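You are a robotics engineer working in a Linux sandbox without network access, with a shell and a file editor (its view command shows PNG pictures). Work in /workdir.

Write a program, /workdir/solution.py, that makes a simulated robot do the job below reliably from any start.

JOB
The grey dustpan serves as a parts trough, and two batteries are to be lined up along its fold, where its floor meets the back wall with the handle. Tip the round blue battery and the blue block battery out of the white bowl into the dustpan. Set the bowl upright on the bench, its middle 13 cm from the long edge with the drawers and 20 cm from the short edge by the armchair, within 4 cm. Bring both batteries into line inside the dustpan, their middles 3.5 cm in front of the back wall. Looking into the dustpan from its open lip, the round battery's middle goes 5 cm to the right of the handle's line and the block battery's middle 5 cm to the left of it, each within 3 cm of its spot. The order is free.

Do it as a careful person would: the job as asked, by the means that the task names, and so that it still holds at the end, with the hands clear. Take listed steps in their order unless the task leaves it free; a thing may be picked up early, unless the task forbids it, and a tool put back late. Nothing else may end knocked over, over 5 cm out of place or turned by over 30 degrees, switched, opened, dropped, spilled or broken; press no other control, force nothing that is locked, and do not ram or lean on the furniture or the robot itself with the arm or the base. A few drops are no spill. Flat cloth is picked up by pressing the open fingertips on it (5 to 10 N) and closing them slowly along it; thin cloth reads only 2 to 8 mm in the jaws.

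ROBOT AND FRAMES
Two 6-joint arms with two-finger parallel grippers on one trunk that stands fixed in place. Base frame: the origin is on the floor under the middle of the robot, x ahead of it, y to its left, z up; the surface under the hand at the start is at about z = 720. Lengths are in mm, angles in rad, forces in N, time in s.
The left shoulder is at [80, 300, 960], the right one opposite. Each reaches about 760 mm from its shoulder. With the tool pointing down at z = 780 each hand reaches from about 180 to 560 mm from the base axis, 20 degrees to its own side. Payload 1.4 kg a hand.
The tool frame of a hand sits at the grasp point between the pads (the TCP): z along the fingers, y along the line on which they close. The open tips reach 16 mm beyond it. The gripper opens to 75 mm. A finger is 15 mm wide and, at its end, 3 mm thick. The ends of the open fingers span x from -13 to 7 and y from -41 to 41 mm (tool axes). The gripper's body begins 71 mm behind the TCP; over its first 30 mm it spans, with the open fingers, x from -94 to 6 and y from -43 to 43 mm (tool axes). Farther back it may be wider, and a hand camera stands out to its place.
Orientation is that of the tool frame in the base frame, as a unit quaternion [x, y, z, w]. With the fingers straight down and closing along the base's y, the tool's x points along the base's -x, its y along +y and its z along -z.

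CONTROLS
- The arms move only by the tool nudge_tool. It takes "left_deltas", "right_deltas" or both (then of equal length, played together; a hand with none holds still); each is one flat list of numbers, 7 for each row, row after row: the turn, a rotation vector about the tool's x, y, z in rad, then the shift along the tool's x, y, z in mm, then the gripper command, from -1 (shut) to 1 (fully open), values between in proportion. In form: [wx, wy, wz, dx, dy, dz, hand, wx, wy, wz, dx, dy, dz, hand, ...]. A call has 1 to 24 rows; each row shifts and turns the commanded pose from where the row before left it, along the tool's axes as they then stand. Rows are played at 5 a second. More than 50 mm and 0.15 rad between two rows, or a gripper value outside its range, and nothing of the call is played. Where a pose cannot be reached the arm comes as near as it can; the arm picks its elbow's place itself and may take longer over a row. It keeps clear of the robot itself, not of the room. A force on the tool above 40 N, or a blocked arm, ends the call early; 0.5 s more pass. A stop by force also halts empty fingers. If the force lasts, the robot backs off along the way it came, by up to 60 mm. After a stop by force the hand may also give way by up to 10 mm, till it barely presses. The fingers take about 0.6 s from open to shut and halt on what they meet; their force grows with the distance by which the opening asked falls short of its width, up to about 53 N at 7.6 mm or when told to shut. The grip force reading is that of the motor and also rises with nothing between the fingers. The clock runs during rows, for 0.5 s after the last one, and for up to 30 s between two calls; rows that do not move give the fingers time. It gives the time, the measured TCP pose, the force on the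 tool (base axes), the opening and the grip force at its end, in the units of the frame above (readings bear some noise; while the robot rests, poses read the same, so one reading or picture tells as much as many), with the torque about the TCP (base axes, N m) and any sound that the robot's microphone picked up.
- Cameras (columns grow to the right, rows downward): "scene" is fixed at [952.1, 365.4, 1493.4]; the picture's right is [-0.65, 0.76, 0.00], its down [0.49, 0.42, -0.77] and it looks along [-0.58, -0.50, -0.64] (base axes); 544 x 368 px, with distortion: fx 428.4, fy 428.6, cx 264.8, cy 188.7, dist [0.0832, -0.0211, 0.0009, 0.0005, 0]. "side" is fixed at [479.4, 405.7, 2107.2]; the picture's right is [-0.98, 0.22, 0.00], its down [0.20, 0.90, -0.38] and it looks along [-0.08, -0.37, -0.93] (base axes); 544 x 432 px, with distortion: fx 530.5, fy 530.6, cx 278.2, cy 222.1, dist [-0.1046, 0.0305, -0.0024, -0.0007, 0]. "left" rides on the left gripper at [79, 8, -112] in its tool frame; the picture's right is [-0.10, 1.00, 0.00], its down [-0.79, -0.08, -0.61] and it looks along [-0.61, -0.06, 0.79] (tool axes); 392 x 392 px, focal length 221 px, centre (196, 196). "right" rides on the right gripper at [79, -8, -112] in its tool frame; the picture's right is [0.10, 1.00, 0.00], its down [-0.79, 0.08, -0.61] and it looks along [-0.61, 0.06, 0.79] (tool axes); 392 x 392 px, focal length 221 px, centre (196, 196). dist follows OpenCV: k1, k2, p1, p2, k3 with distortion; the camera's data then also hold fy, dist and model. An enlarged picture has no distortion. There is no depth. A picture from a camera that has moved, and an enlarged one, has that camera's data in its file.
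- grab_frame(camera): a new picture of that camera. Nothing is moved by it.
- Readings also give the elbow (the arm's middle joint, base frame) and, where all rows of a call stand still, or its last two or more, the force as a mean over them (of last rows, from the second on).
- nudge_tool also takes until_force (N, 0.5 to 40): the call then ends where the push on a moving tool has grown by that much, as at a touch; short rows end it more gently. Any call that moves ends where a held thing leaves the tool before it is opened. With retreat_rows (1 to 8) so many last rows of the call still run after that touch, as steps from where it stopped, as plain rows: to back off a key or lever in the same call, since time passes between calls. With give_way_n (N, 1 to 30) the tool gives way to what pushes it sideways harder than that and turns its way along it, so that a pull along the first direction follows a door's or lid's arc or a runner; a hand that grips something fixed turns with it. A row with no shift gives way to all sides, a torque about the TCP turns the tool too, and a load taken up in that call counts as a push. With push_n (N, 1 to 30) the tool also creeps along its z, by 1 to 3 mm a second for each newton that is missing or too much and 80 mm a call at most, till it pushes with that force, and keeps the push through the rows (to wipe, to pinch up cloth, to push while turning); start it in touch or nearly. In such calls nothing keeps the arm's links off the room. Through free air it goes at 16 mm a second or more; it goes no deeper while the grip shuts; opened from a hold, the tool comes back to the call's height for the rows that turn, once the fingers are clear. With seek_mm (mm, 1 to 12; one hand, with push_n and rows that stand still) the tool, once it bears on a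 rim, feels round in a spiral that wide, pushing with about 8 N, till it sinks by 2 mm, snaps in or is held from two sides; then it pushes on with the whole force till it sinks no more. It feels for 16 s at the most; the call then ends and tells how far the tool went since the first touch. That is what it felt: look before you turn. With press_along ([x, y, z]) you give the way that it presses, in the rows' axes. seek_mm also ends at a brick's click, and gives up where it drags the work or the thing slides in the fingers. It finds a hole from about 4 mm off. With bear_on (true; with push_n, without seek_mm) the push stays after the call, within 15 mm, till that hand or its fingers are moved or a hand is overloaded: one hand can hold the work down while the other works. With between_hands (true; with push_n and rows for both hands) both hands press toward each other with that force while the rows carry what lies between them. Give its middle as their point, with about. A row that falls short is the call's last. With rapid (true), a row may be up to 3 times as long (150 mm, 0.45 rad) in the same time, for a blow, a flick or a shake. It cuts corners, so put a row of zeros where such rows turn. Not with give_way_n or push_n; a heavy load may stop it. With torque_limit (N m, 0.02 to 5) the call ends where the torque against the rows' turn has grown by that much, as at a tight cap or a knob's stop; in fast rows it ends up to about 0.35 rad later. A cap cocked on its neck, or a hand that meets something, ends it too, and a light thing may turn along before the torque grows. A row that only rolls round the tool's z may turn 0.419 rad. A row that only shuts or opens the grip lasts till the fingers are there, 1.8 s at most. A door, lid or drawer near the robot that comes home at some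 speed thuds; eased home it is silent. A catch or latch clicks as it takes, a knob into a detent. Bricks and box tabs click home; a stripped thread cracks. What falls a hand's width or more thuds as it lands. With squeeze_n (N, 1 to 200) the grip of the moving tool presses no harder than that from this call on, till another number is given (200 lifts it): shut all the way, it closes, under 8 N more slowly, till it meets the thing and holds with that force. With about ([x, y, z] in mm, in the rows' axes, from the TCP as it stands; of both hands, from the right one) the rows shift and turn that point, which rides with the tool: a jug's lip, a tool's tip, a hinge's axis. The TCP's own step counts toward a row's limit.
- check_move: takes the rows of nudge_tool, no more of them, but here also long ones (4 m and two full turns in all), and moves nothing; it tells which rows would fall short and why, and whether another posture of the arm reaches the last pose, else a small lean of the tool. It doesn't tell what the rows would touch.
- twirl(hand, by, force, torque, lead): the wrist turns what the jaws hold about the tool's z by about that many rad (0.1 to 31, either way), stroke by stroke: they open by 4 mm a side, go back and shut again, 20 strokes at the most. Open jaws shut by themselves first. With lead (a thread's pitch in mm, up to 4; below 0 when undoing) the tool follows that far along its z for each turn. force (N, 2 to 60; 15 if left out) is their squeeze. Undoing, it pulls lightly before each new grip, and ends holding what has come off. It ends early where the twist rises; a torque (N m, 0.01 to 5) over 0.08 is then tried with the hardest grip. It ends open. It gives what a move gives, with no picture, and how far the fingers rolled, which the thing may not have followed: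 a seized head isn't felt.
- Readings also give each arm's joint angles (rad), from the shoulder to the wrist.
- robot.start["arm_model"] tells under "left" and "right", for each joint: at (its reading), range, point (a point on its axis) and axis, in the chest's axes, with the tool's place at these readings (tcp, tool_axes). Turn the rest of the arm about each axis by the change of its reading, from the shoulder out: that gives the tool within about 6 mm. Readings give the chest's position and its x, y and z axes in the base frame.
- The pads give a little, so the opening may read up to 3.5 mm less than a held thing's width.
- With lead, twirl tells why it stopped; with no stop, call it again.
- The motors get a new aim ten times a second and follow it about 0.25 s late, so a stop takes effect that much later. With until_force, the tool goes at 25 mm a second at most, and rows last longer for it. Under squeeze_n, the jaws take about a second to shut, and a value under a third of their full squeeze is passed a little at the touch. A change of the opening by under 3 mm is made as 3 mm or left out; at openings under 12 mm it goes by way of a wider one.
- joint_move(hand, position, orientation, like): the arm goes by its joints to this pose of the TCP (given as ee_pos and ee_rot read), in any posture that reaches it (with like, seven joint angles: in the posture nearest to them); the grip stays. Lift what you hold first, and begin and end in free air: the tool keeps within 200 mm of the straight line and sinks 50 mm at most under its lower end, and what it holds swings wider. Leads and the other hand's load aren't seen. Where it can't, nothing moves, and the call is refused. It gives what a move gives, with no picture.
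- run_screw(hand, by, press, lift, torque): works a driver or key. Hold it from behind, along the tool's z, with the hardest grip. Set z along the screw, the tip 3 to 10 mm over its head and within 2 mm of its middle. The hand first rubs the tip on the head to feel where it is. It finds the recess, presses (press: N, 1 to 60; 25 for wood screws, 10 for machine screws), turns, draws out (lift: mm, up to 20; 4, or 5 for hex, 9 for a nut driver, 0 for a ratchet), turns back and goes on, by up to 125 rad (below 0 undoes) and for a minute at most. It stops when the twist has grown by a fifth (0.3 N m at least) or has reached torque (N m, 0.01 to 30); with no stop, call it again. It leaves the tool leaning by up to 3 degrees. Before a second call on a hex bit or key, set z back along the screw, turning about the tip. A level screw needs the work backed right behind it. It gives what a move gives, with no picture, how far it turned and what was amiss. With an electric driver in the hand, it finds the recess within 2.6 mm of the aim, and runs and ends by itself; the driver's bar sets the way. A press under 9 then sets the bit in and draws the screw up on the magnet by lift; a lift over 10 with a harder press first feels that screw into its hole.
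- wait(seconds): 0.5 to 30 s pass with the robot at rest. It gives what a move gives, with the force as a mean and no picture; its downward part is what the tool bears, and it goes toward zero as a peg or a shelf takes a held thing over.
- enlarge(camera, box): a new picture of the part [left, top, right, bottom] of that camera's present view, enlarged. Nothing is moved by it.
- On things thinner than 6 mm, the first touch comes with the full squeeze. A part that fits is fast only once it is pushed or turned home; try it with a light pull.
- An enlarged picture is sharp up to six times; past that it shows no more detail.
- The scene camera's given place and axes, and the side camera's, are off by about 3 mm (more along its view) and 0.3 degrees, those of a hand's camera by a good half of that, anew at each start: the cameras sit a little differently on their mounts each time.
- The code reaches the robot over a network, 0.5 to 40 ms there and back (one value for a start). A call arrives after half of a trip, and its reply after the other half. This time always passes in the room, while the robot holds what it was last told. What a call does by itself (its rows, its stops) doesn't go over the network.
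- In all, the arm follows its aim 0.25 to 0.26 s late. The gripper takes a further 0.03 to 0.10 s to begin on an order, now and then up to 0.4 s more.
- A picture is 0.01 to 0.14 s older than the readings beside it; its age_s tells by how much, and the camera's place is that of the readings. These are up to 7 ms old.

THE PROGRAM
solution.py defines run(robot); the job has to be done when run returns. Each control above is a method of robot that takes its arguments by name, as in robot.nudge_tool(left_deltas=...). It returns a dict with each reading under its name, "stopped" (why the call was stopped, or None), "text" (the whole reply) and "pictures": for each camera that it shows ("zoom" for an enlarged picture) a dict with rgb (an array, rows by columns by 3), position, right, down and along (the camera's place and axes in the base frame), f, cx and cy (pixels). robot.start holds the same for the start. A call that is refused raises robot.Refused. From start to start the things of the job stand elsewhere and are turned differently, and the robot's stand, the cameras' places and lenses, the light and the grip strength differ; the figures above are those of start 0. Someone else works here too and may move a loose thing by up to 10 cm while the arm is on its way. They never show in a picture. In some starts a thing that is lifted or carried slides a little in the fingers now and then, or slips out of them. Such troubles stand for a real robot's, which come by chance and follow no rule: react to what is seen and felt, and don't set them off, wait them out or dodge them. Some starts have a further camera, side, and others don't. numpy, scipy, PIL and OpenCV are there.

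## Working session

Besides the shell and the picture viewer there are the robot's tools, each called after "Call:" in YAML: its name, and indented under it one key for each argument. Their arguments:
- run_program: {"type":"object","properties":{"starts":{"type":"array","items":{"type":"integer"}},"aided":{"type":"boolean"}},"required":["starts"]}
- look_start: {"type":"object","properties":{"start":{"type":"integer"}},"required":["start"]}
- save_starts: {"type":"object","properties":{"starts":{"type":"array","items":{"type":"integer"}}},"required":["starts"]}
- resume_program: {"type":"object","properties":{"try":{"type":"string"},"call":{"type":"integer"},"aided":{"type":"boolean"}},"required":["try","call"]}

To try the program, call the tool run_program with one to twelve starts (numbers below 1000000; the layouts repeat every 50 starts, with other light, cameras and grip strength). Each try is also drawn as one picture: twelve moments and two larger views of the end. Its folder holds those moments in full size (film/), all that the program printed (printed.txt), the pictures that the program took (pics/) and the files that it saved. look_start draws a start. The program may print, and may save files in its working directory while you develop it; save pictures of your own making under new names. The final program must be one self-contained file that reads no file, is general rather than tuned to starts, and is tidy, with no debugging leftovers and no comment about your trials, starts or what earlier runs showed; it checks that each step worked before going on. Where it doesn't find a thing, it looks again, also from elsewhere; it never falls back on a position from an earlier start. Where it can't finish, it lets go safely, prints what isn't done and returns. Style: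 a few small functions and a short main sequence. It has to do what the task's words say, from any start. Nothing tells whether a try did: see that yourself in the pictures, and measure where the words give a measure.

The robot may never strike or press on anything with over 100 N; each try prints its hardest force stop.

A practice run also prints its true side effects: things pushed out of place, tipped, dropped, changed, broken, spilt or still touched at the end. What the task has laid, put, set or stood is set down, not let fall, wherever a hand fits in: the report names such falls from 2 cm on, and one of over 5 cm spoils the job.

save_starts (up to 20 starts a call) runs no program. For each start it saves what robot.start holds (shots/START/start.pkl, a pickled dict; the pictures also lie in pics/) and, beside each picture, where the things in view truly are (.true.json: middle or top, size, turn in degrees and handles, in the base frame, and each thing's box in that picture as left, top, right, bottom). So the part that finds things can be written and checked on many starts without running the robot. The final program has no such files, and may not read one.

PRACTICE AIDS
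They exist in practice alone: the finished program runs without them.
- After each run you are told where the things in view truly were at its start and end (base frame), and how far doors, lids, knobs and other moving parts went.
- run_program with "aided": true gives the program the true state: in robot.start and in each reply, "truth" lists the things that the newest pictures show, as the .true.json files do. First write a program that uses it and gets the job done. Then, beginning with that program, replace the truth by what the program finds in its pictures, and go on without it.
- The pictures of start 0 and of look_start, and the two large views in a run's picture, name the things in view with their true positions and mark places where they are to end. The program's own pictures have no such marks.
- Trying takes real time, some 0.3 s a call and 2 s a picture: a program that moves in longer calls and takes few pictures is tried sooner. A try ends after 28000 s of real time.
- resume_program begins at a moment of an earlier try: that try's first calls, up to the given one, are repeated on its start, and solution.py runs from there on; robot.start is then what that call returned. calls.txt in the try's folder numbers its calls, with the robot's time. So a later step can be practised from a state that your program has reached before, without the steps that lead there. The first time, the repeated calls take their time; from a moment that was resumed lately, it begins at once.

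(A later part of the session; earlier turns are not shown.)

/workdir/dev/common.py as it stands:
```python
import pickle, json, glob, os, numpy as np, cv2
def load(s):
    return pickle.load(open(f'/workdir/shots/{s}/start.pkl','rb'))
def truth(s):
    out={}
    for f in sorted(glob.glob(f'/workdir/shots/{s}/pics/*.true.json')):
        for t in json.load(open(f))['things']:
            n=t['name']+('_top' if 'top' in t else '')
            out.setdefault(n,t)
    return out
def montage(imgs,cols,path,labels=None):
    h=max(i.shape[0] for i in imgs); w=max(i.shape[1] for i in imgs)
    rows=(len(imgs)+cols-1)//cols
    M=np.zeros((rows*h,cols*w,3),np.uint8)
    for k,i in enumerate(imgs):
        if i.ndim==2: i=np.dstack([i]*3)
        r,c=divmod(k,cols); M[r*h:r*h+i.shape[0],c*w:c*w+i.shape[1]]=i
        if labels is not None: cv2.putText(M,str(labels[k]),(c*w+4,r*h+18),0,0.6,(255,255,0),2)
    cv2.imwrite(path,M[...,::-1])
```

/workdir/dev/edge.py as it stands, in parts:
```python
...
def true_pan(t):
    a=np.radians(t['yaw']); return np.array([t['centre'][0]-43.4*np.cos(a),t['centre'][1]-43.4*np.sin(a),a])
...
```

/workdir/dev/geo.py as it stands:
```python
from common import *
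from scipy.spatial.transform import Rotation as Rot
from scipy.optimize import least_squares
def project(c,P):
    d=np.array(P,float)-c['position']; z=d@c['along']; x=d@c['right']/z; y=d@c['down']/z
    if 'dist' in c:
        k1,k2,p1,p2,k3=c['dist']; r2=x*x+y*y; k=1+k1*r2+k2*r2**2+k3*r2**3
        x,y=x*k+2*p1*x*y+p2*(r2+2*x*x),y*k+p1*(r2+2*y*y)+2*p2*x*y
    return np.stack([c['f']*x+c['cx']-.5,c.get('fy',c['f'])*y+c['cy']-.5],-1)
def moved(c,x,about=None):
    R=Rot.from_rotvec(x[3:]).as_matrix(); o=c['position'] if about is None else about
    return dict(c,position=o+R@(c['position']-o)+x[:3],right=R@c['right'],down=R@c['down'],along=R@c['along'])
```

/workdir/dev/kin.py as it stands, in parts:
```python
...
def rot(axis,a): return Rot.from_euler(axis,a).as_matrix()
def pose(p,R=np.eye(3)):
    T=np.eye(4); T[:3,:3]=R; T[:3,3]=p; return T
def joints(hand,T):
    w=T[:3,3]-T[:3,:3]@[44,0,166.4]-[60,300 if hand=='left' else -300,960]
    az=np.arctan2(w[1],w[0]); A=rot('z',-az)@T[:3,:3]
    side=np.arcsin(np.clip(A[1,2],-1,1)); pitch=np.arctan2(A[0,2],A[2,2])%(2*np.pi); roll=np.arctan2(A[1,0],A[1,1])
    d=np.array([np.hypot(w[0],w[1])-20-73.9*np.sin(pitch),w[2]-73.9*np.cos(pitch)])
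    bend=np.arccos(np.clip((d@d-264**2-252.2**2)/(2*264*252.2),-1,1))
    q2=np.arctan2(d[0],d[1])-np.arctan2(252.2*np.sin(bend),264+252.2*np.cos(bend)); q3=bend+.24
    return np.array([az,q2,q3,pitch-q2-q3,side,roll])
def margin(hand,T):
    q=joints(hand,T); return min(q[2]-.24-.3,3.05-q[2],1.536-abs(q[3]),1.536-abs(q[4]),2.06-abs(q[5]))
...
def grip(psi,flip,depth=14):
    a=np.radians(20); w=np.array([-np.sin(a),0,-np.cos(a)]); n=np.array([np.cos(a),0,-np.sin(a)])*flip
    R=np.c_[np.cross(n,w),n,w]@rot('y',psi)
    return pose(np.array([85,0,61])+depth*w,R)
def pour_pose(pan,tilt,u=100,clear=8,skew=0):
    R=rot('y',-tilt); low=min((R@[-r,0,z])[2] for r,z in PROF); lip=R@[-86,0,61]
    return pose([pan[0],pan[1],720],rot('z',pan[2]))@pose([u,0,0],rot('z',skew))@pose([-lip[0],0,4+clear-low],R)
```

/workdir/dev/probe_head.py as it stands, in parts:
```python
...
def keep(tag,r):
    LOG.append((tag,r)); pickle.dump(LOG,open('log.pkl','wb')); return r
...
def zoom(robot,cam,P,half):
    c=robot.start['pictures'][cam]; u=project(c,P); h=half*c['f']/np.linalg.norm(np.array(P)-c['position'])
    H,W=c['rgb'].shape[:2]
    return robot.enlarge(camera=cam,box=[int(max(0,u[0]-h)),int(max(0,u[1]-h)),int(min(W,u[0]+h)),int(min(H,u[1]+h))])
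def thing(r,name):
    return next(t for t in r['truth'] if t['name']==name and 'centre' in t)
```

```bash
cd /workdir/dev && python3 -c "
from kin import *
from edge import *
np.set_printoptions(suppress=True,linewidth=150)
p=true_pan(truth(0)['dustpan'])
for psi,flip in ((45,-1),(-45,1),(0,1),(0,-1),(45,1)):
    G=grip(np.radians(psi),flip); print(psi,flip)
    for t in range(0,121,20):
        T=pour_pose(p,np.radians(t))@G; print(t,T[:3,3].round(),T[:3,2].round(2),T[:3,0].round(2),joints('right',T).round(2))
"
```

```text
45 -1
0 [460. -35. 780.] [ 0.71 -0.24 -0.66] [0.71 0.24 0.66] [ 0.86  0.84  1.94 -0.03 -0.77 -2.58]
20 [460. -41. 816.] [ 0.71 -0.   -0.71] [ 0.71 -0.    0.71] [ 0.8   0.64  2.15 -0.25 -0.53 -2.51]
40 [460. -66. 849.] [ 0.71  0.24 -0.66] [ 0.71 -0.24  0.66] [ 0.68  0.46  2.37 -0.5  -0.26 -2.43]
60 [ 460. -107.  875.] [ 0.71  0.45 -0.54] [ 0.71 -0.45  0.54] [ 0.5   0.36  2.56 -0.78  0.06 -2.31]
80 [ 460. -160.  893.] [ 0.71  0.61 -0.35] [ 0.71 -0.61  0.35] [ 0.25  0.37  2.71 -1.11  0.43 -2.13]
100 [ 460. -217.  898.] [ 0.71  0.7  -0.12] [ 0.71 -0.7   0.12] [-0.01  0.6   2.74 -1.6   0.78 -1.82]
120 [ 460. -273.  883.] [0.71 0.7  0.12] [ 0.71 -0.7  -0.12] [-0.23  1.03  2.59 -2.28  0.99 -1.26]
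-45 1
0 [460. -35. 780.] [ 0.71 -0.24 -0.66] [-0.71 -0.24 -0.66] [ 0.79  0.82  1.65  0.22 -0.74  0.46]
20 [460. -41. 816.] [ 0.71 -0.   -0.71] [-0.71  0.   -0.71] [ 0.69  0.58  1.9   0.   -0.47  0.53]
40 [460. -66. 849.] [ 0.71  0.24 -0.66] [-0.71  0.24 -0.66] [ 0.53  0.38  2.15 -0.22 -0.15  0.61]
60 [ 460. -107.  875.] [ 0.71  0.45 -0.54] [-0.71  0.45 -0.54] [ 0.3   0.28  2.34 -0.46  0.23  0.72]
80 [ 460. -160.  893.] [ 0.71  0.61 -0.35] [-0.71  0.61 -0.35] [ 0.04  0.33  2.46 -0.77  0.63  0.91]
100 [ 460. -217.  898.] [ 0.71  0.7  -0.12] [-0.71  0.7  -0.12] [-0.2   0.59  2.46 -1.27  0.97  1.27]
120 [ 460. -273.  883.] [0.71 0.7  0.12] [-0.71  0.7   0.12] [-0.36  1.07  2.26 -2.05  1.13  1.96]
0 1
0 [460. -35. 780.] [-0.   -0.34 -0.94] [-1.  0.  0.] [ 0.63  1.48  0.24  1.63 -0.28  0.66]
20 [460. -41. 816.] [-0. -0. -1.] [-1.  0.  0.] [ 0.53  1.16  0.68  1.3  -0.    0.53]
40 [460. -66. 849.] [ 0.    0.34 -0.94] [-1.  0.  0.] [0.38 0.87 1.15 0.99 0.32 0.4 ]
60 [ 460. -107.  875.] [ 0.    0.64 -0.77] [-1.  0.  0.] [0.19 0.75 1.37 0.86 0.68 0.25]
80 [ 460. -160.  893.] [ 0.    0.87 -0.5 ] [-1.  0.  0.] [-0.01  0.81  1.38  0.97  1.05 -0.02]
100 [ 460. -217.  898.] [ 0.    0.98 -0.17] [-1.  0.  0.] [-0.18  1.19  0.94  1.8   1.32 -0.81]
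120 [ 460. -273.  883.] [0.   0.98 0.17] [-1.  0.  0.] [-0.3   1.85  0.24  3.16  1.23 -2.08]
0 -1
0 [460. -35. 780.] [-0.   -0.34 -0.94] [ 1. -0.  0.] [ 0.73  1.1   1.    1.28 -0.26 -2.38]
20 [460. -41. 816.] [-0. -0. -1.] [ 1. -0.  0.] [ 0.63  0.78  1.4   0.96 -0.   -2.51]
40 [460. -66. 849.] [ 0.    0.34 -0.94] [ 1. -0.  0.] [ 0.46  0.55  1.7   0.73  0.31 -2.65]
60 [ 460. -107.  875.] [ 0.    0.64 -0.77] [ 1. -0.  0.] [ 0.24  0.44  1.88  0.62  0.67 -2.84]
80 [ 460. -160.  893.] [ 0.    0.87 -0.5 ] [ 1. -0.  0.] [-0.01  0.51  1.9   0.76  1.05  3.12]
100 [ 460. -217.  898.] [ 0.    0.98 -0.17] [ 1. -0.  0.] [-0.22  0.88  1.59  1.57  1.29  2.22]
120 [ 460. -273.  883.] [0.   0.98 0.17] [ 1. -0.  0.] [-0.37  1.38  1.27  2.52  1.17  1.15]
45 1
0 [460. -35. 780.] [-0.71 -0.24 -0.66] [-0.71  0.24  0.66] [0.49 1.65 0.24 2.09 0.12 0.58]
20 [460. -41. 816.] [-0.71  0.   -0.71] [-0.71  0.    0.71] [0.44 1.57 0.24 2.06 0.31 0.32]
40 [460. -66. 849.] [-0.71  0.24 -0.66] [-0.71 -0.24  0.66] [0.36 1.53 0.24 2.09 0.49 0.02]
60 [ 460. -107.  875.] [-0.71  0.45 -0.54] [-0.71 -0.45  0.54] [ 0.25  1.52  0.24  2.2   0.66 -0.35]
80 [ 460. -160.  893.] [-0.71  0.61 -0.35] [-0.71 -0.61  0.35] [ 0.12  1.55  0.24  2.41  0.76 -0.81]
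100 [ 460. -217.  898.] [-0.71  0.7  -0.12] [-0.71 -0.7   0.12] [-0.    1.63  0.24  2.67  0.77 -1.33]
120 [ 460. -273.  883.] [-0.71  0.7   0.12] [-0.71 -0.7  -0.12] [-0.11  1.74  0.24  2.89  0.67 -1.79]
```

```bash
cd /workdir/dev && python3 -c "
from kin import *
from edge import *
import itertools
np.set_printoptions(suppress=True,linewidth=150)
pans=[true_pan(truth(s)['dustpan']) for s in (0,1,5,7,8,16,34,9,32,33,37)]
for psi,off in itertools.product((0,-15,-30,-45),(0,20,40,60)):
    out=[]
    for p in pans:
        flip=1 if np.sin(p[2])>0 else -1
        G=pose([0,0,0],rot('z',flip*np.radians(off)))@grip(np.radians(psi),flip)
        ms=[(min(margin('right',pour_pose(p,np.radians(t),skew=-flip*np.radians(k))@G) for t in range(0,116,23)),k) for k in range(-40,41,10)]
        ok=[k for m,k in ms if m>0.1]
        out.append((min(ok,key=abs) if ok else None))
    print(psi,off,out)
"
```

```text
0 0 [None, None, None, None, None, None, None, None, None, None, None]
0 20 [None, None, None, None, None, None, None, None, None, None, None]
0 40 [None, None, None, None, None, None, None, None, None, None, None]
0 60 [None, None, None, None, None, None, None, None, None, None, None]
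-15 0 [None, None, None, None, None, None, None, None, None, None, None]
-15 20 [None, None, None, None, None, None, None, None, None, None, None]
-15 40 [None, None, None, None, None, None, None, None, None, None, None]
-15 60 [None, None, None, None, None, None, None, None, None, None, None]
-30 0 [None, None, None, None, None, None, None, None, None, None, None]
-30 20 [None, None, None, None, None, None, None, None, None, None, None]
-30 40 [None, None, None, None, None, None, None, None, None, None, None]
-30 60 [None, None, None, None, None, None, None, None, None, None, None]
-45 0 [None, None, None, None, None, None, None, None, None, None, None]
-45 20 [None, None, None, None, None, None, None, None, None, None, None]
-45 40 [None, None, None, None, None, None, None, None, None, None, None]
-45 60 [None, None, None, None, None, None, None, None, None, None, None]
```

```bash
cd /workdir/dev && python3 -c "
from kin import *
from edge import *
import itertools
np.set_printoptions(suppress=True,linewidth=150)
pans=[true_pan(truth(s)['dustpan']) for s in (0,1,5,7,8,16,34,9,32,33,37)]
for psi,off in itertools.product((0,-15,-30,-45,-60),(-40,-20,0,20,40)):
    out=[]
    for p in pans:
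        flip=1 if np.sin(p[2])>0 else -1
        G=pose([0,0,0],rot('z',flip*np.radians(off)))@grip(np.radians(psi),flip)
        best=(0,0)
        for k in (0,-10,10,-20,20,-30,30):
            t=40
            while t<=130 and margin('right',pour_pose(p,np.radians(t),skew=-flip*np.radians(k))@G)>0.05: t+=5
            if t-5>best[0]: best=(t-5,k)
        out.append('%3d/%3d'%best)
    print('%3d %3d'%(psi,off),*out,sep='  ')
"
```

```text
  0 -40  100/ 30   95/ 30   35/  0  100/ 20  100/ 20   35/  0  100/ 30   35/  0   65/ 30   75/ 30   85/ 30
  0 -20  105/ 30  100/ 20   35/  0  105/ 20  105/ 20   35/  0  105/ 20  100/ 30   80/ 30   90/ 30   95/ 30
  0   0  105/ 20  105/ 20   70/-10  105/ 10  105/ 10   45/-30  105/ 10  105/ 30   90/ 30  100/ 30  100/ 30
  0  20  105/ 20  105/ 30  105/ 10  105/ 10  105/ 10  105/ 10  105/ 20  105/ 30  100/ 30  100/ 30  100/ 20
  0  40  100/  0  100/ 10  105/ 10  100/  0  100/  0  105/  0  100/  0  100/ 10  100/ 30  100/ 30  100/ 20
-15 -40  110/ 20  110/ 30   35/  0  110/ 10  110/ 20   35/  0  110/ 30  105/ 30   90/ 30  100/ 30  105/ 30
-15 -20  110/ 20  110/ 30  100/  0  110/ 10  110/ 10   60/-20  110/ 20  110/ 30  100/ 30  105/ 30  105/ 30
-15   0  110/ 10  105/ 20  110/ 10  105/  0  105/  0  110/  0  105/  0  105/ 10  105/ 30  105/ 30  105/ 20
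-15  20  100/  0  100/ 10  100/  0  100/  0  100/  0  105/  0  100/  0  100/ 10  100/ 30  100/ 30  100/ 20
-15  40   90/  0   90/  0   95/  0   90/  0   90/  0   95/  0   90/  0   90/  0   90/ 20   90/ 10   90/ 10
-30 -40  120/ 20  120/ 30   85/-10  120/ 10  120/ 10   55/-30  120/ 20  120/ 30  110/ 30  115/ 30  115/ 20
-30 -20  115/  0  115/ 20  120/ 10  115/  0  115/  0  120/ 10  115/ 10  115/ 20  110/ 20  115/ 30  115/ 30
-30   0  105/  0  105/  0  110/  0  105/  0  105/  0  110/  0  105/  0  110/ 10  105/ 30  105/ 20  105/ 10
-30  20   95/  0   95/  0   95/  0   95/-10   95/-20   95/  0   90/  0   95/  0   95/ 20   95/ 10   95/ 10
-30  40   80/-10   80/-10   80/  0   80/-20   75/-10   80/  0   80/-20   80/  0   80/ 20   80/ 10   75/  0
-45 -40  130/ 10  130/ 20  130/  0  130/  0  130/  0  130/  0  130/ 10  130/ 20  125/ 30  130/ 30  130/ 30
-45 -20  125/-10  120/  0  125/  0  120/  0  120/  0  125/  0  120/  0  125/ 10  120/ 20  120/ 20  120/  0
-45   0  110/-20  105/  0  110/  0  110/-30  110/-30  110/-10  105/-20  110/  0  110/ 10  105/  0  105/  0
-45  20   85/-20   85/-20   90/-20   85/-30   85/-30   90/-20   85/-30   85/-10   85/  0   85/  0   85/  0
-45  40   65/-30   60/-20   65/-20   60/-30   55/-30   65/-30   60/-30   65/-20   65/  0   60/  0   65/-10
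-60 -40  130/  0  130/  0  130/  0  130/  0  130/  0  130/  0  130/  0  130/  0  130/ 10  130/  0  130/  0
-60 -20  130/-10  130/-10  130/  0  130/-20  130/-20  130/  0  130/-20  130/  0  130/ 10  130/ 10  130/  0
-60   0  110/-30  105/-20  115/-30  105/-30  105/-30  115/-30  105/-30  110/-20  105/  0  110/-10  105/-10
-60  20   60/ 20   60/-30   70/-30   60/ 20   60/ 20   70/-30   55/ 30   70/-30   70/-10   70/-20   65/-20
-60  40   35/  0   35/  0   40/ 30   35/  0   35/  0   45/ 30   35/  0   40/-30   40/-10   40/-20   40/-20
```

```bash
cd /workdir && (cat dev/probe_head.py | sed -n '1,5p'; cat dev/kin.py; sed -n '/^def project/,$p' dev/probe_head.py; cat <<'EOF'
class Hand:
    def __init__(s,robot,h): s.robot,s.h,s.r,s.g=robot,h,robot.start,1.0
    @property
    def T(s): return pose(s.r[s.h+'_ee_pos'],Rot.from_quat(s.r[s.h+'_ee_rot']).as_matrix())
    def follow(s,path,g=None,step=25,turn=0.1,hold=1,**kw):
        s.g=s.g if g is None else g
        rows=[];A=s.T
        for B in path:
            w=Rot.from_matrix(A[:3,:3].T@B[:3,:3]).as_rotvec(); d=B[:3,3]-A[:3,3]
            n=max(1,int(np.ceil(max(np.linalg.norm(d)/step,np.linalg.norm(w)/turn))))
            for i in range(n): rows.append([*(w/n),*((A[:3,:3]@Rot.from_rotvec(w*i/n).as_matrix()).T@d/n),s.g])
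            A=B
        rows+=[[0]*6+[s.g]]*hold
        for i in range(0,len(rows),24):
            s.r=s.robot.nudge_tool(**{s.h+'_deltas':[float(v) for r in rows[i:i+24] for v in r]},**kw)
            if s.r['stopped']: break
        E=s.T
        print(s.h,'t',s.r['time'],'cmd',A[:3,3].round(),'err',(E-A)[:3,3].round(1),np.degrees(Rot.from_matrix(E[:3,:3]@A[:3,:3].T).as_rotvec()).round(1),'F',s.r[s.h+'_contact_force'],s.r[s.h+'_wrist_torque'],'w',s.r[s.h+'_width'],s.r[s.h+'_grip_force'],s.r['stopped'],[l for l in s.r['text'].split('\n') if not l.startswith(('left','right','chest','time'))])
def tell(r):
    print('   ',[(t['name'],t['centre'],t['yaw'],t['tilt']) for t in r['truth'] if 'centre' in t and t['name'] in('bowl','dustpan','aa battery','block battery')])
def run(robot):
    np.set_printoptions(suppress=True,linewidth=200)
    b=np.array(thing(robot.start,'bowl')['centre']); t=thing(robot.start,'dustpan')
    a=np.radians(t['yaw']); pan=np.array([t['centre'][0]-43.4*np.cos(a),t['centre'][1]-43.4*np.sin(a),a])
    flip=1 if np.sin(a)>0 else -1
    H=Hand(robot,'right'); L=Hand(robot,'left')
    H.follow([pose([400,-200,900],rot('z',0)@np.diag([-1.,1,-1]))])
    keep('grip',zoom(robot,'scene',H.T[:3,3]+[0,0,50],130))
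    H.follow([pose([400,-200,900],rot('z',1.3)@np.diag([-1.,1,-1]))])
    keep('grip',zoom(robot,'scene',H.T[:3,3]+[0,0,50],130))
    G=pose([0,0,0],rot('z',flip*np.radians(30)))@grip(np.radians(-45),flip)
    G=pose([0,0,0],rot('z',flip*np.radians(-30)))@grip(np.radians(-45),flip)
    yaws=np.radians(np.arange(-180,180,5))
    ms=[margin('right',pose([b[0],b[1],720],rot('z',y))@G) for y in yaws]; print(np.round(ms,2))
    y0=yaws[np.argmax(ms)]; B=pose([b[0],b[1],720],rot('z',y0)); print(np.degrees(y0))
    up=lambda T,h: pose([0,0,h])@T
    H.follow([up(B@G,100),up(B@G,45)],g=0.3); keep('pre',robot.grab_frame(camera='right'))
    H.follow([B@G],step=15); H.follow([B@G]); keep('at',robot.grab_frame(camera='right'))
    H.follow([H.T],g=-1,hold=2); r=keep('shut',robot.grab_frame(camera='right')); tell(r)
    H.follow([up(B@G,30)],step=10); r=keep('lift',robot.grab_frame(camera='right')); tell(r)
    keep('liftz',zoom(robot,'scene',b+[0,0,50],150))
    P=pour_pose(pan,0); dy=(a-y0+np.pi)%(2*np.pi)-np.pi; h=30 if flip>0 else 85
    path=[pose([*(b[:2]+f*(P[:2,3]-b[:2])),720+h],rot('z',y0+f*dy))@G for f in np.linspace(0,1,12)]
    print([round(margin('right',T),2) for T in path])
    H.follow(path)
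    t0=0
    for t1 in (45,60,70,80,90,100,110,120):
        H.follow([pour_pose(pan,np.radians(t),clear=10)@G for t in np.arange(t0+2.5,t1+.1,2.5)]); t0=t1
        r=keep('t%d'%t1,zoom(robot,'scene',[pan[0],pan[1]+flip*100,800],200)); tell(r)
        if t1 in(45,80,100): keep('t%d'%t1,robot.grab_frame(camera='right'))
    H.follow([pour_pose(pan,np.radians(t),clear=35)@G for t in np.arange(120,-1,-5)])
    H.follow(path[::-1]); H.follow([B@G],step=10); H.follow([H.T],g=0.3,hold=2); H.follow([up(B@G,100)])
    tell(robot.grab_frame(camera='scene'))
EOF
) | sed 's/^def pose(r,h).*//' > solution.py; python3 -c "import solution"
```

```text
(no output)
```

Call:
run_program:
  starts: [2]
  aided: true

```text
start 2: the program ran to its end; ended at 53 s after 41 calls; force stops 0; side effects: none; picture: runs/004_start2/film.png
truly, at the start (base frame, mm): bowl middle [423.0, 91.0, 751.0], turned 7.0 degrees; dustpan middle [460.0, -258.0, 752.0], turned 90.0 degrees; aa battery middle [421.0, 111.0, 732.0], turned 7.0 degrees; dustpan top [460.0, -220.0, 725.0], turned 90.0 degrees; block battery middle [425.0, 76.0, 749.0], turned 7.0 degrees
truly, at the end (base frame, mm): bowl middle [398.0, 104.0, 751.0], turned -61.0 degrees; dustpan middle [460.0, -258.0, 752.0], turned 90.0 degrees; aa battery middle [481.0, -251.0, 731.0], turned -75.0 degrees; dustpan top [460.0, -220.0, 725.0], turned 90.0 degrees; block battery middle [452.0, -242.0, 732.0], turned 13.0 degrees; left bench drawer middle [498.0, 168.0, 586.0], slid to 0.0 (shut 0.0, open 330.0); towel middle [703.0, -41.0, 730.0], its own corners [[802.0, 46.0, 724.0], [818.0, -102.0, 723.0], [607.0, -127.0, 723.0], [583.0, -28.0, 724.0]], 43% lying open; speaker housing middle [778.0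, 155.0, 733.0], turned -150.0 degrees
truly, parts that move: middle bench drawer slides from 0 (shut) to 330 (open) mm: 0 at the start, 0 to 0 on the way, 0 at the end; left bench drawer slides from 0 (shut) to 330 (open) mm: 0 at the start, 0 to 0 on the way, 0 at the end
90.0, 0), ('aa battery', [477.0, -252.0, 731.0], -75.0, 7), ('block battery', [452.0, -242.0, 732.0], 13.0, 90)]
right t 32.4 cmd [ 500. -188.  889.] err [ 6.   2.5 15.3] [ 0.8 -2.6  0.2] F [0.0, -0.4, -0.2] [0.03, -0.04, -0.02] w 0.0 39.8 stopped in row 5 (right hand): the held thing left the tool; the commanded pose is now the measured one ['stopped in row 5 (right hand): the held thing left the tool; the commanded pose is now the measured one']
    [('bowl', [484.0, -75.0, 753.0], -103.0, 4), ('dustpan', [460.0, -258.0, 752.0], 90.0, 0), ('aa battery', [481.0, -251.0, 731.0], -75.0, 38), ('block battery', [452.0, -242.0, 732.0], 13.0, 90)]
right t 33.9 cmd [ 500. -215.  889.] err [ 1.5 -0.1  3. ] [-0.9 -0.6 -0.2] F [-0.8, 0.3, 0.7] [-0.04, 0.09, -0.03] w 0.0 40.4 None []
    [('bowl', [484.0, -75.0, 753.0], -103.0, 4), ('dustpan', [460.0, -258.0, 752.0], 90.0, 0), ('aa battery', [481.0, -251.0, 731.0], -75.0, 38), ('block battery', [452.0, -242.0, 732.0], 13.0, 90)]
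right t 35.5 cmd [ 500. -242.  885.] err [-1.3 -0.3  0.8] [ 0.1  0.1 -0. ] F [0.0, 0.2, 2.5] [-0.04, 0.05, 0.0] w 0.0 40.2 None []
    [('bowl', [484.0, -75.0, 753.0], -103.0, 4), ('dustpan', [460.0, -258.0, 752.0], 90.0, 0), ('aa battery', [481.0, -251.0, 731.0], -75.0, 38), ('block battery', [452.0, -242.0, 732.0], 13.0, 90)]
right t 37.0 cmd [ 500. -268.  875.] err [ 1.2  0.7 -2.6] [ 0.   0.3 -0.2] F [-0.5, 0.3, 3.2] [-0.07, 0.04, -0.05] w 0.0 39.8 None []
    [('bowl', [484.0, -75.0, 753.0], -103.0, 4), ('dustpan', [460.0, -258.0, 752.0], 90.0, 0), ('aa battery', [481.0, -251.0, 731.0], -75.0, 38), ('block battery', [452.0, -242.0, 732.0], 13.0, 90)]
right t 43.5 cmd [500. -46. 807.] err [-4.2 -0.5  3.5] [1.3 0.6 0.5] F [-2.1, -3.3, 0.9] [0.1, 0.07, 0.01] w 0.0 40.5 None []
right t 48.8 cmd [354. 131. 798.] err [  4.7  -5.  -10.6] [-1.5 -0.4 -1.1] F [3.0, 2.7, -1.6] [-0.06, 0.03, -0.06] w 0.0 40.2 None []
right t 50.1 cmd [354. 131. 768.] err [ 1.   4.3 12.5] [ 1.1 -0.6  0.3] F [-0.7, -3.2, 2.7] [-0.05, 0.04, 0.0] w 0.0 39.7 None []
right t 51.7 cmd [354. 135. 780.] err [-0.7  2.1  0.1] [ 0.4 -0.1  0.2] F [-0.2, -0.9, 2.3] [-0.08, 0.02, 0.01] w 48.6 0.1 None []
right t 53.2 cmd [354. 131. 868.] err [ -4.7  -5.  -16.3] [-1.4  1.2  0.3] F [0.4, -1.3, -1.4] [0.03, -0.04, 0.08] w 48.6 0.0 None []
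    [('bowl', [398.0, 104.0, 751.0], -61.0, 0), ('dustpan', [460.0, -258.0, 752.0], 90.0, 0), ('aa battery', [481.0, -251.0, 731.0], -75.0, 38), ('block battery', [452.0, -242.0, 732.0], 13.0, 90)]
```

```bash
cd /workdir && grep -v '^ *-\?[0-9]' runs/004_start2/printed.txt | cut -c1-260 | sed "s/('dustpan'[^)]*), //" | head -32; cat > dev/show.py <<'EOF'
from common import *
import sys
L=pickle.load(open(f'../runs/{sys.argv[1]}/log.pkl','rb'))
ims=[(t,p['rgb']) for t,r in L for p in r['pictures'].values()]
sel=eval(sys.argv[2]) if len(sys.argv)>2 else range(len(ims))
ims=[ims[i] for i in sel]
montage([cv2.resize(i,None,fx=min(1,420/i.shape[1]),fy=min(1,420/i.shape[1]),interpolation=cv2.INTER_AREA) for t,i in ims],4,'a.png',[t for t,i in ims])
EOF
cd dev && python3 show.py 004_start2 'range(15)'
```

```text
right t 2.6 cmd [ 400. -200.  900.] err [-3.2 -3.1  1. ] [-0.3 -0.1 -0.1] F [-5.2, -0.2, -1.1] [-0.07, -0.02, -0.04] w 74.9 0.1 None []
right t 6.1 cmd [ 400. -200.  900.] err [ 3.8  1.6 -4.2] [ 0.2  0.7 -0.5] F [4.8, 1.3, 1.0] [-0.03, 0.01, -0.03] w 74.9 0.0 None []
[ 1.21  1.15  1.09  1.04  1.    0.97  0.95  0.94  0.94  0.95  0.96  0.85  0.72  0.57  0.42  0.26  0.1  -0.06 -0.22 -0.36 -0.49 -0.61 -0.72 -0.82 -0.91 -0.99 -1.06 -1.04 -0.97 -0.92 -0.86 -0.81 -0.76
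right t 10.2 cmd [354. 131. 813.] err [-4.   3.4 10.2] [ 1.  -0.5  1. ] F [0.0, 0.7, 0.9] [-0.08, 0.05, -0.01] w 49.0 0.0 None []
right t 11.8 cmd [354. 131. 768.] err [-2.1 -0.7 -2.7] [-0.3  0.  -0.1] F [-2.4, -2.5, 2.4] [0.01, 0.01, 0.03] w 49.0 0.1 None []
right t 12.7 cmd [354. 131. 768.] err [ 0.6 -0.6 -1.5] [-0.1  0.  -0.2] F [-1.2, -1.5, 1.0] [0.02, 0.01, -0.01] w 49.0 0.0 None []
right t 14.2 cmd [354. 130. 766.] err [ 0.2  0.  -0.1] [ 0.   0.  -0.1] F [-1.8, -1.9, 1.6] [0.04, 0.03, 0.02] w 4.9 51.5 None []
    [('bowl', [423.0, 94.0, 752.0], 9.0, 2), ('aa battery', [420.0, 114.0, 733.0], 9.0, 8), ('block battery', [425.0, 79.0, 751.0], 10.0, 2)]
right t 15.7 cmd [354. 131. 798.] err [ -5.9  -9.7 -20.6] [-2.4  1.9 -0.1] F [1.0, 1.8, -5.7] [0.06, 0.04, -0.02] w 4.9 52.3 None []
    [('bowl', [416.0, 84.0, 761.0], 9.0, 4), ('aa battery', [412.0, 104.0, 741.0], 10.0, 15), ('block battery', [417.0, 70.0, 760.0], 10.0, 4)]
[np.float64(1.22), np.float64(1.17), np.float64(1.08), np.float64(1.0), np.float64(0.92), np.float64(0.86), np.float64(0.81), np.float64(0.76), np.float64(0.68), np.float64(0.54), np.float64(0.38), np.float64(0.18)]
right t 21.1 cmd [500. -46. 798.] err [ 7.1 13.3 16.4] [ 3.9 -1.7 -0.3] F [-2.5, -3.4, -2.3] [0.16, -0.04, -0.02] w 3.1 51.9 None []
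right t 25.6 cmd [500. -82. 851.] err [ -4.9  -5.5 -10.8] [-2.8  1.3 -0.1] F [6.1, 2.4, -3.1] [0.05, -0.04, -0.02] w 2.8 52.2 None []
    [('bowl', [461.0, -128.0, 776.0], -71.0, 41), ('aa battery', [475.0, -105.0, 771.0], -32.0, 155), ('block battery', [454.0, -126.0, 755.0], -18.0, 127)]
right t 27.6 cmd [ 500. -112.  868.] err [-0.7 -2.2 -3.1] [-0.8  0.5  0. ] F [4.7, 2.3, -2.3] [-0.01, -0.05, 0.0] w 2.8 51.9 None []
    [('bowl', [466.0, -134.0, 790.0], -64.0, 58), ('aa battery', [481.0, -111.0, 792.0], -24.0, 146), ('block battery', [459.0, -127.0, 770.0], -13.0, 142)]
right t 29.1 cmd [ 500. -136.  876.] err [ 1.7 -0.1  0.7] [-0.  -0.   0.1] F [4.6, 0.2, -1.8] [-0.06, 0.02, -0.02] w 2.8 52.0 None []
    [('bowl', [469.0, -141.0, 798.0], -54.0, 69), ('aa battery', [484.0, -119.0, 805.0], -17.0, 138), ('block battery', [463.0, -130.0, 780.0], -9.0, 150)]
right t 30.6 cmd [ 500. -161.  885.] err [0.1 0.5 1.6] [ 0.  -0.2 -0.2] F [4.1, 0.0, -3.2] [-0.13, 0.04, -0.02] w 2.8 51.5 None []
    [('bowl', [469.0, -152.0, 808.0], -36.0, 79), ('aa battery', [477.0, -252.0, 731.0], -75.0, 7), ('block battery', [452.0, -242.0, 732.0], 13.0, 90)]
right t 32.4 cmd [ 500. -188.  889.] err [ 6.   2.5 15.3] [ 0.8 -2.6  0.2] F [0.0, -0.4, -0.2] [0.03, -0.04, -0.02] w 0.0 39.8 stopped in row 5 (right hand): the held thing left the tool; the commanded pose is now the measured one ['stopped in row 5 (right han
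    [('bowl', [484.0, -75.0, 753.0], -103.0, 4), ('aa battery', [481.0, -251.0, 731.0], -75.0, 38), ('block battery', [452.0, -242.0, 732.0], 13.0, 90)]
right t 33.9 cmd [ 500. -215.  889.] err [ 1.5 -0.1  3. ] [-0.9 -0.6 -0.2] F [-0.8, 0.3, 0.7] [-0.04, 0.09, -0.03] w 0.0 40.4 None []
    [('bowl', [484.0, -75.0, 753.0], -103.0, 4), ('aa battery', [481.0, -251.0, 731.0], -75.0, 38), ('block battery', [452.0, -242.0, 732.0], 13.0, 90)]
right t 35.5 cmd [ 500. -242.  885.] err [-1.3 -0.3  0.8] [ 0.1  0.1 -0. ] F [0.0, 0.2, 2.5] [-0.04, 0.05, 0.0] w 0.0 40.2 None []
    [('bowl', [484.0, -75.0, 753.0], -103.0, 4), ('aa battery', [481.0, -251.0, 731.0], -75.0, 38), ('block battery', [452.0, -242.0, 732.0], 13.0, 90)]
right t 37.0 cmd [ 500. -268.  875.] err [ 1.2  0.7 -2.6] [ 0.   0.3 -0.2] F [-0.5, 0.3, 3.2] [-0.07, 0.04, -0.05] w 0.0 39.8 None []
    [('bowl', [484.0, -75.0, 753.0], -103.0, 4), ('aa battery', [481.0, -251.0, 731.0], -75.0, 38), ('block battery', [452.0, -242.0, 732.0], 13.0, 90)]
right t 43.5 cmd [500. -46. 807.] err [-4.2 -0.5  3.5] [1.3 0.6 0.5] F [-2.1, -3.3, 0.9] [0.1, 0.07, 0.01] w 0.0 40.5 None []
right t 48.8 cmd [354. 131. 798.] err [  4.7  -5.  -10.6] [-1.5 -0.4 -1.1] F [3.0, 2.7, -1.6] [-0.06, 0.03, -0.06] w 0.0 40.2 None []
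right t 50.1 cmd [354. 131. 768.] err [ 1.   4.3 12.5] [ 1.1 -0.6  0.3] F [-0.7, -3.2, 2.7] [-0.05, 0.04, 0.0] w 0.0 39.7 None []
right t 51.7 cmd [354. 135. 780.] err [-0.7  2.1  0.1] [ 0.4 -0.1  0.2] F [-0.2, -0.9, 2.3] [-0.08, 0.02, 0.01] w 48.6 0.1 None []
```

View /workdir/dev/a.png

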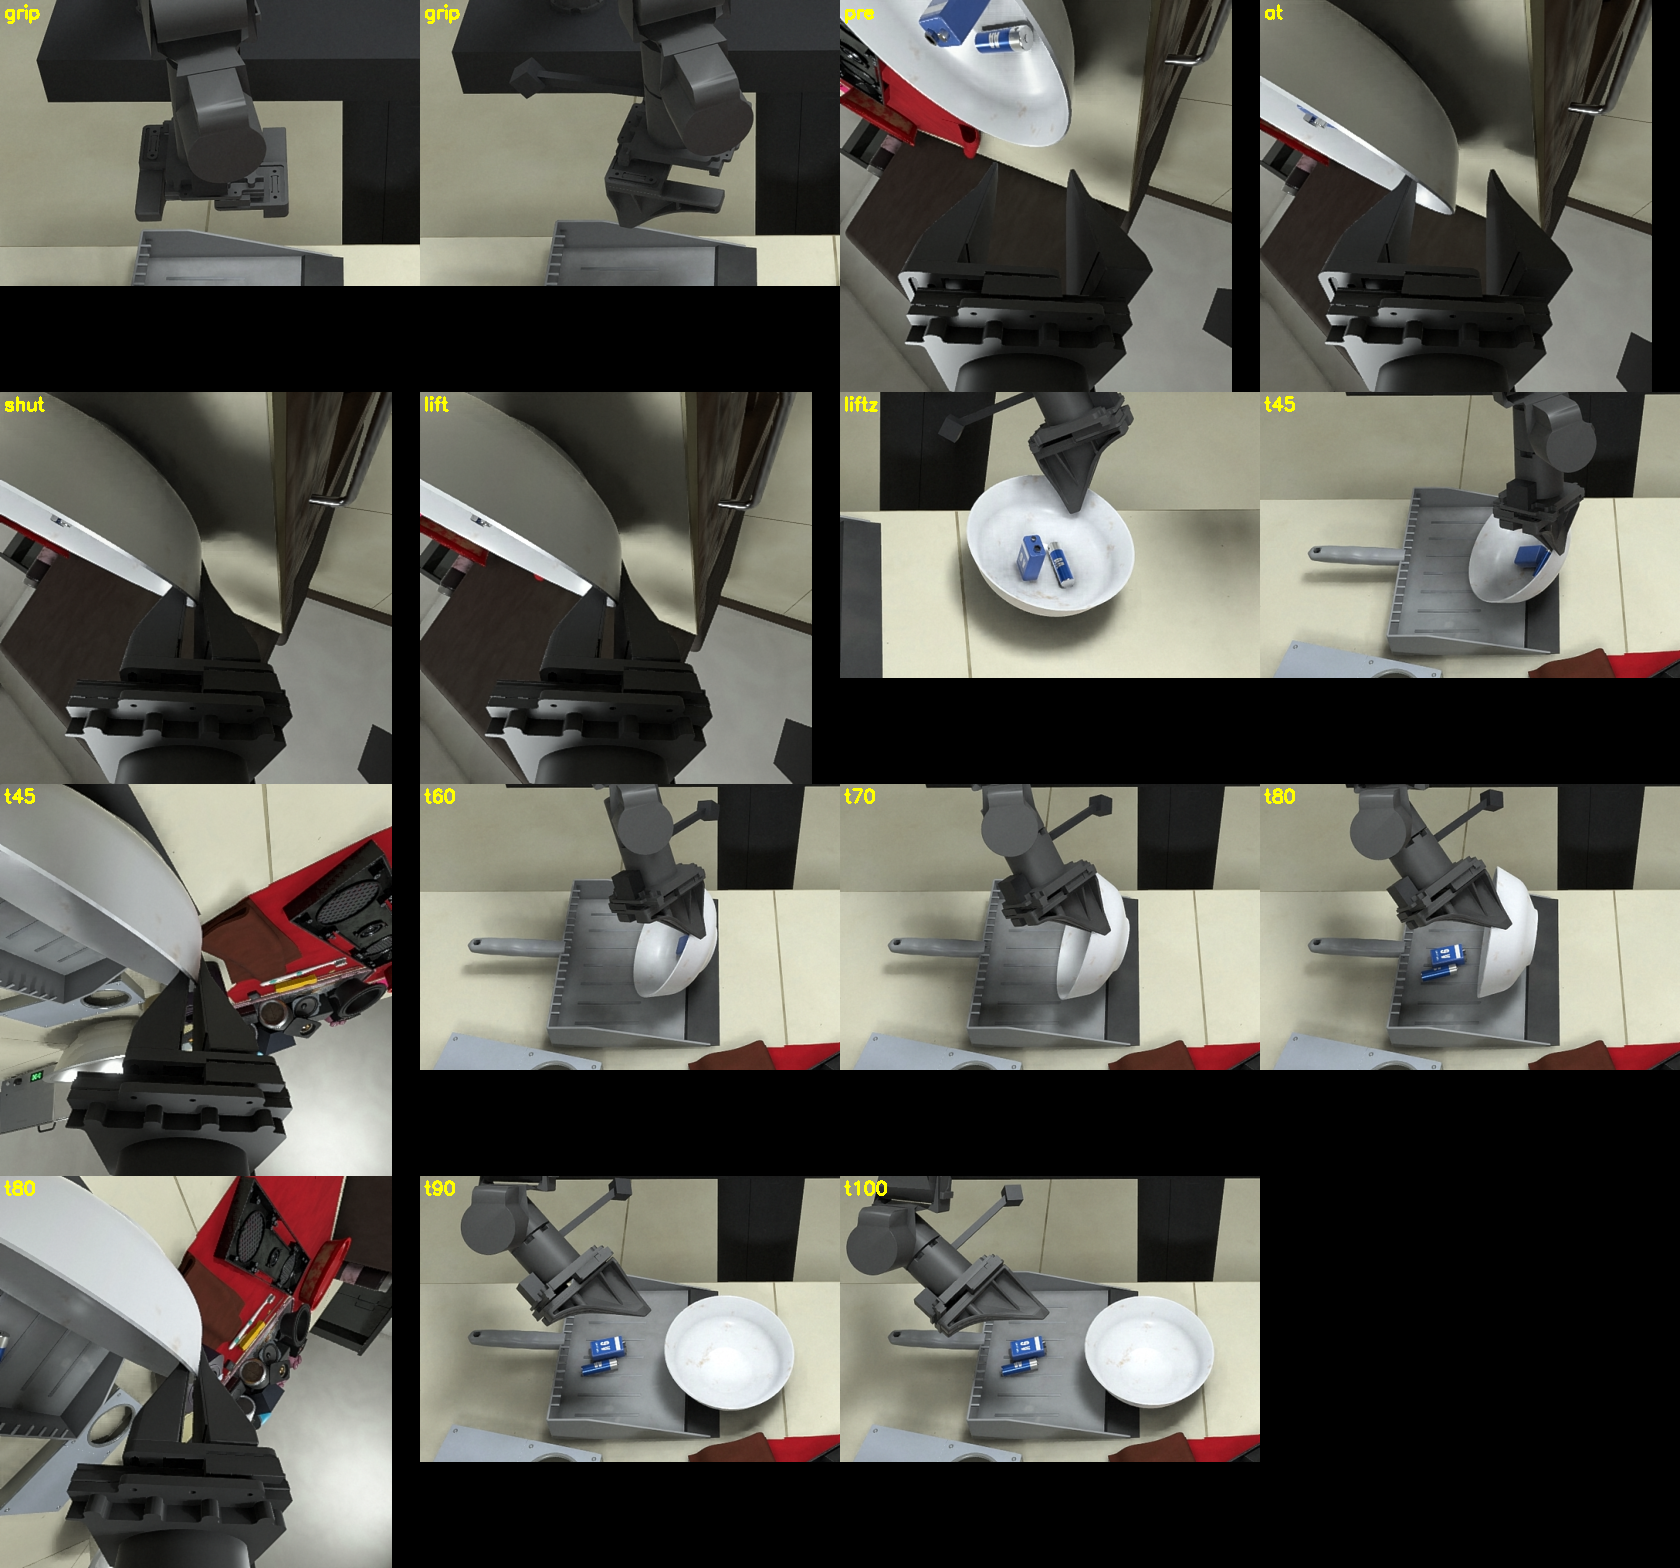

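```bash
cd /workdir && cat > dev/probe_lib.py <<'EOF'
class Hand:
    def __init__(s,robot,h): s.robot,s.h,s.r,s.g=robot,h,robot.start,1.0; s.C=s.T
    @property
    def T(s): return pose(s.r[s.h+'_ee_pos'],Rot.from_quat(s.r[s.h+'_ee_rot']).as_matrix())
    def follow(s,path,g=None,step=25,turn=0.1,hold=1,comp=True,quiet=False,**kw):
        s.g=s.g if g is None else g
        rows=[];A=s.C; M=s.T; dp=(A-M)[:3,3]*comp; dR=A[:3,:3]@M[:3,:3].T if comp else np.eye(3)
        for B in path:
            B=pose(B[:3,3]+dp,dR@B[:3,:3])
            w=Rot.from_matrix(A[:3,:3].T@B[:3,:3]).as_rotvec(); d=B[:3,3]-A[:3,3]
            n=max(1,int(np.ceil(max(np.linalg.norm(d)/step,np.linalg.norm(w)/turn))))
            for i in range(n): rows.append([*(w/n),*((A[:3,:3]@Rot.from_rotvec(w*i/n).as_matrix()).T@d/n),s.g])
            A=B
        rows+=[[0]*6+[s.g]]*hold; s.C=A
        for i in range(0,len(rows),24):
            s.r=s.robot.nudge_tool(**{s.h+'_deltas':[float(v) for r in rows[i:i+24] for v in r]},**kw)
            if s.r['stopped']: s.C=s.T; break
        E=s.T; A=path[-1]; rv=lambda a,b:np.degrees(Rot.from_matrix(a[:3,:3]@b[:3,:3].T).as_rotvec()).round(1)
        if not quiet: print('t',s.r['time'],'cmd',A[:3,3].round(),'err',(E-A)[:3,3].round(),rv(E,A),'lag',(E-s.C)[:3,3].round(),rv(E,s.C),'F',s.r[s.h+'_contact_force'],'w',s.r[s.h+'_width'],s.r[s.h+'_grip_force'],s.r['stopped'] or '',*[l for l in s.r['text'].split('\n') if not l.startswith(('left','right','chest','time','stopped'))])
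def tell(r,H=None):
    o=[(t['name'][:3],*[int(v) for v in t['centre']],int(t['yaw']),t['tilt']) for t in r['truth'] if 'centre' in t and t['name'] in('bowl','aa battery','block battery')]
    b=[t['centre'] for t in r['truth'] if t['name']=='bowl']
    print('    ',*o,(np.linalg.inv(H.T)@[*b[0],1])[:3].round() if H and b else '')
EOF
mk(){ (cat dev/probe_head.py | sed -n '1,5p'; cat dev/kin.py; sed -n '/^def project/,$p' dev/probe_head.py; cat dev/probe_lib.py; cat) > solution.py; }
declare -f mk > dev/mk.sh
mk <<'EOF'
def run(robot):
    np.set_printoptions(suppress=True,linewidth=200)
    b=np.array(thing(robot.start,'bowl')['centre']); t=thing(robot.start,'dustpan')
    a=np.radians(t['yaw']); pan=np.array([t['centre'][0]-43.4*np.cos(a),t['centre'][1]-43.4*np.sin(a),a])
    flip=1 if np.sin(a)>0 else -1
    H=Hand(robot,'right')
    G=pose([0,0,0],rot('z',flip*np.radians(-10)))@grip(np.radians(-25),flip,24)
    print('nominal',(np.linalg.inv(G)@[0,0,30.5,1]).round())
    yaws=np.radians(np.arange(-180,180,5))
    ms=[margin('right',pose([b[0],b[1],720],rot('z',y))@G) for y in yaws]
    y0=yaws[np.argmax(ms)]; B=pose([b[0],b[1],720],rot('z',y0)); print(np.degrees(y0))
    up=lambda T,h: pose([0,0,h])@T
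    H.follow([up(B@G,110),up(B@G,60)],g=0.3); r=keep('pre',robot.grab_frame(camera='right')); tell(r)
    H.follow([B@G],step=15); H.follow([B@G])
    H.follow([H.T],g=-1,hold=2); r=keep('shut',robot.grab_frame(camera='right')); tell(r,H)
    H.follow([up(B@G,30)],step=10);H.follow([up(B@G,30)],step=10); r=keep('lift',robot.grab_frame(camera='right')); tell(r,H)
    P=pour_pose(pan,0); dy=(a-y0+np.pi)%(2*np.pi)-np.pi; h=30 if flip>0 else 85
    path=[pose([*(b[:2]+f*(P[:2,3]-b[:2])),720+h],rot('z',y0+f*dy))@G for f in np.linspace(0,1,12)]
    for i in (0,4,8): H.follow(path[i:i+4])
    t0=0
    for t1 in (25,50,65,75,85,95):
        H.follow([pour_pose(pan,np.radians(t),clear=14)@G for t in np.arange(t0+2.5,t1+.1,2.5)]); t0=t1
        if t1>=50:
            r=keep('t%d'%t1,robot.grab_frame(camera='scene')); tell(r,H)
    for t1 in (95,50): H.follow([pour_pose(pan,np.radians(t),clear=35)@G for t in np.arange(t1,t1-51,-5)])
    for i in (0,4,8): H.follow(path[::-1][i:i+4])
    tell(robot.grab_frame(camera='scene'),H)
    H.follow([up(B@G,10)],step=10); H.follow([B@G],step=5);H.follow([B@G],step=5); H.follow([H.T],g=0.3,hold=2); H.follow([up(B@G,100)])
    tell(robot.grab_frame(camera='scene'))
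EOF
```

```text
(no output)
```

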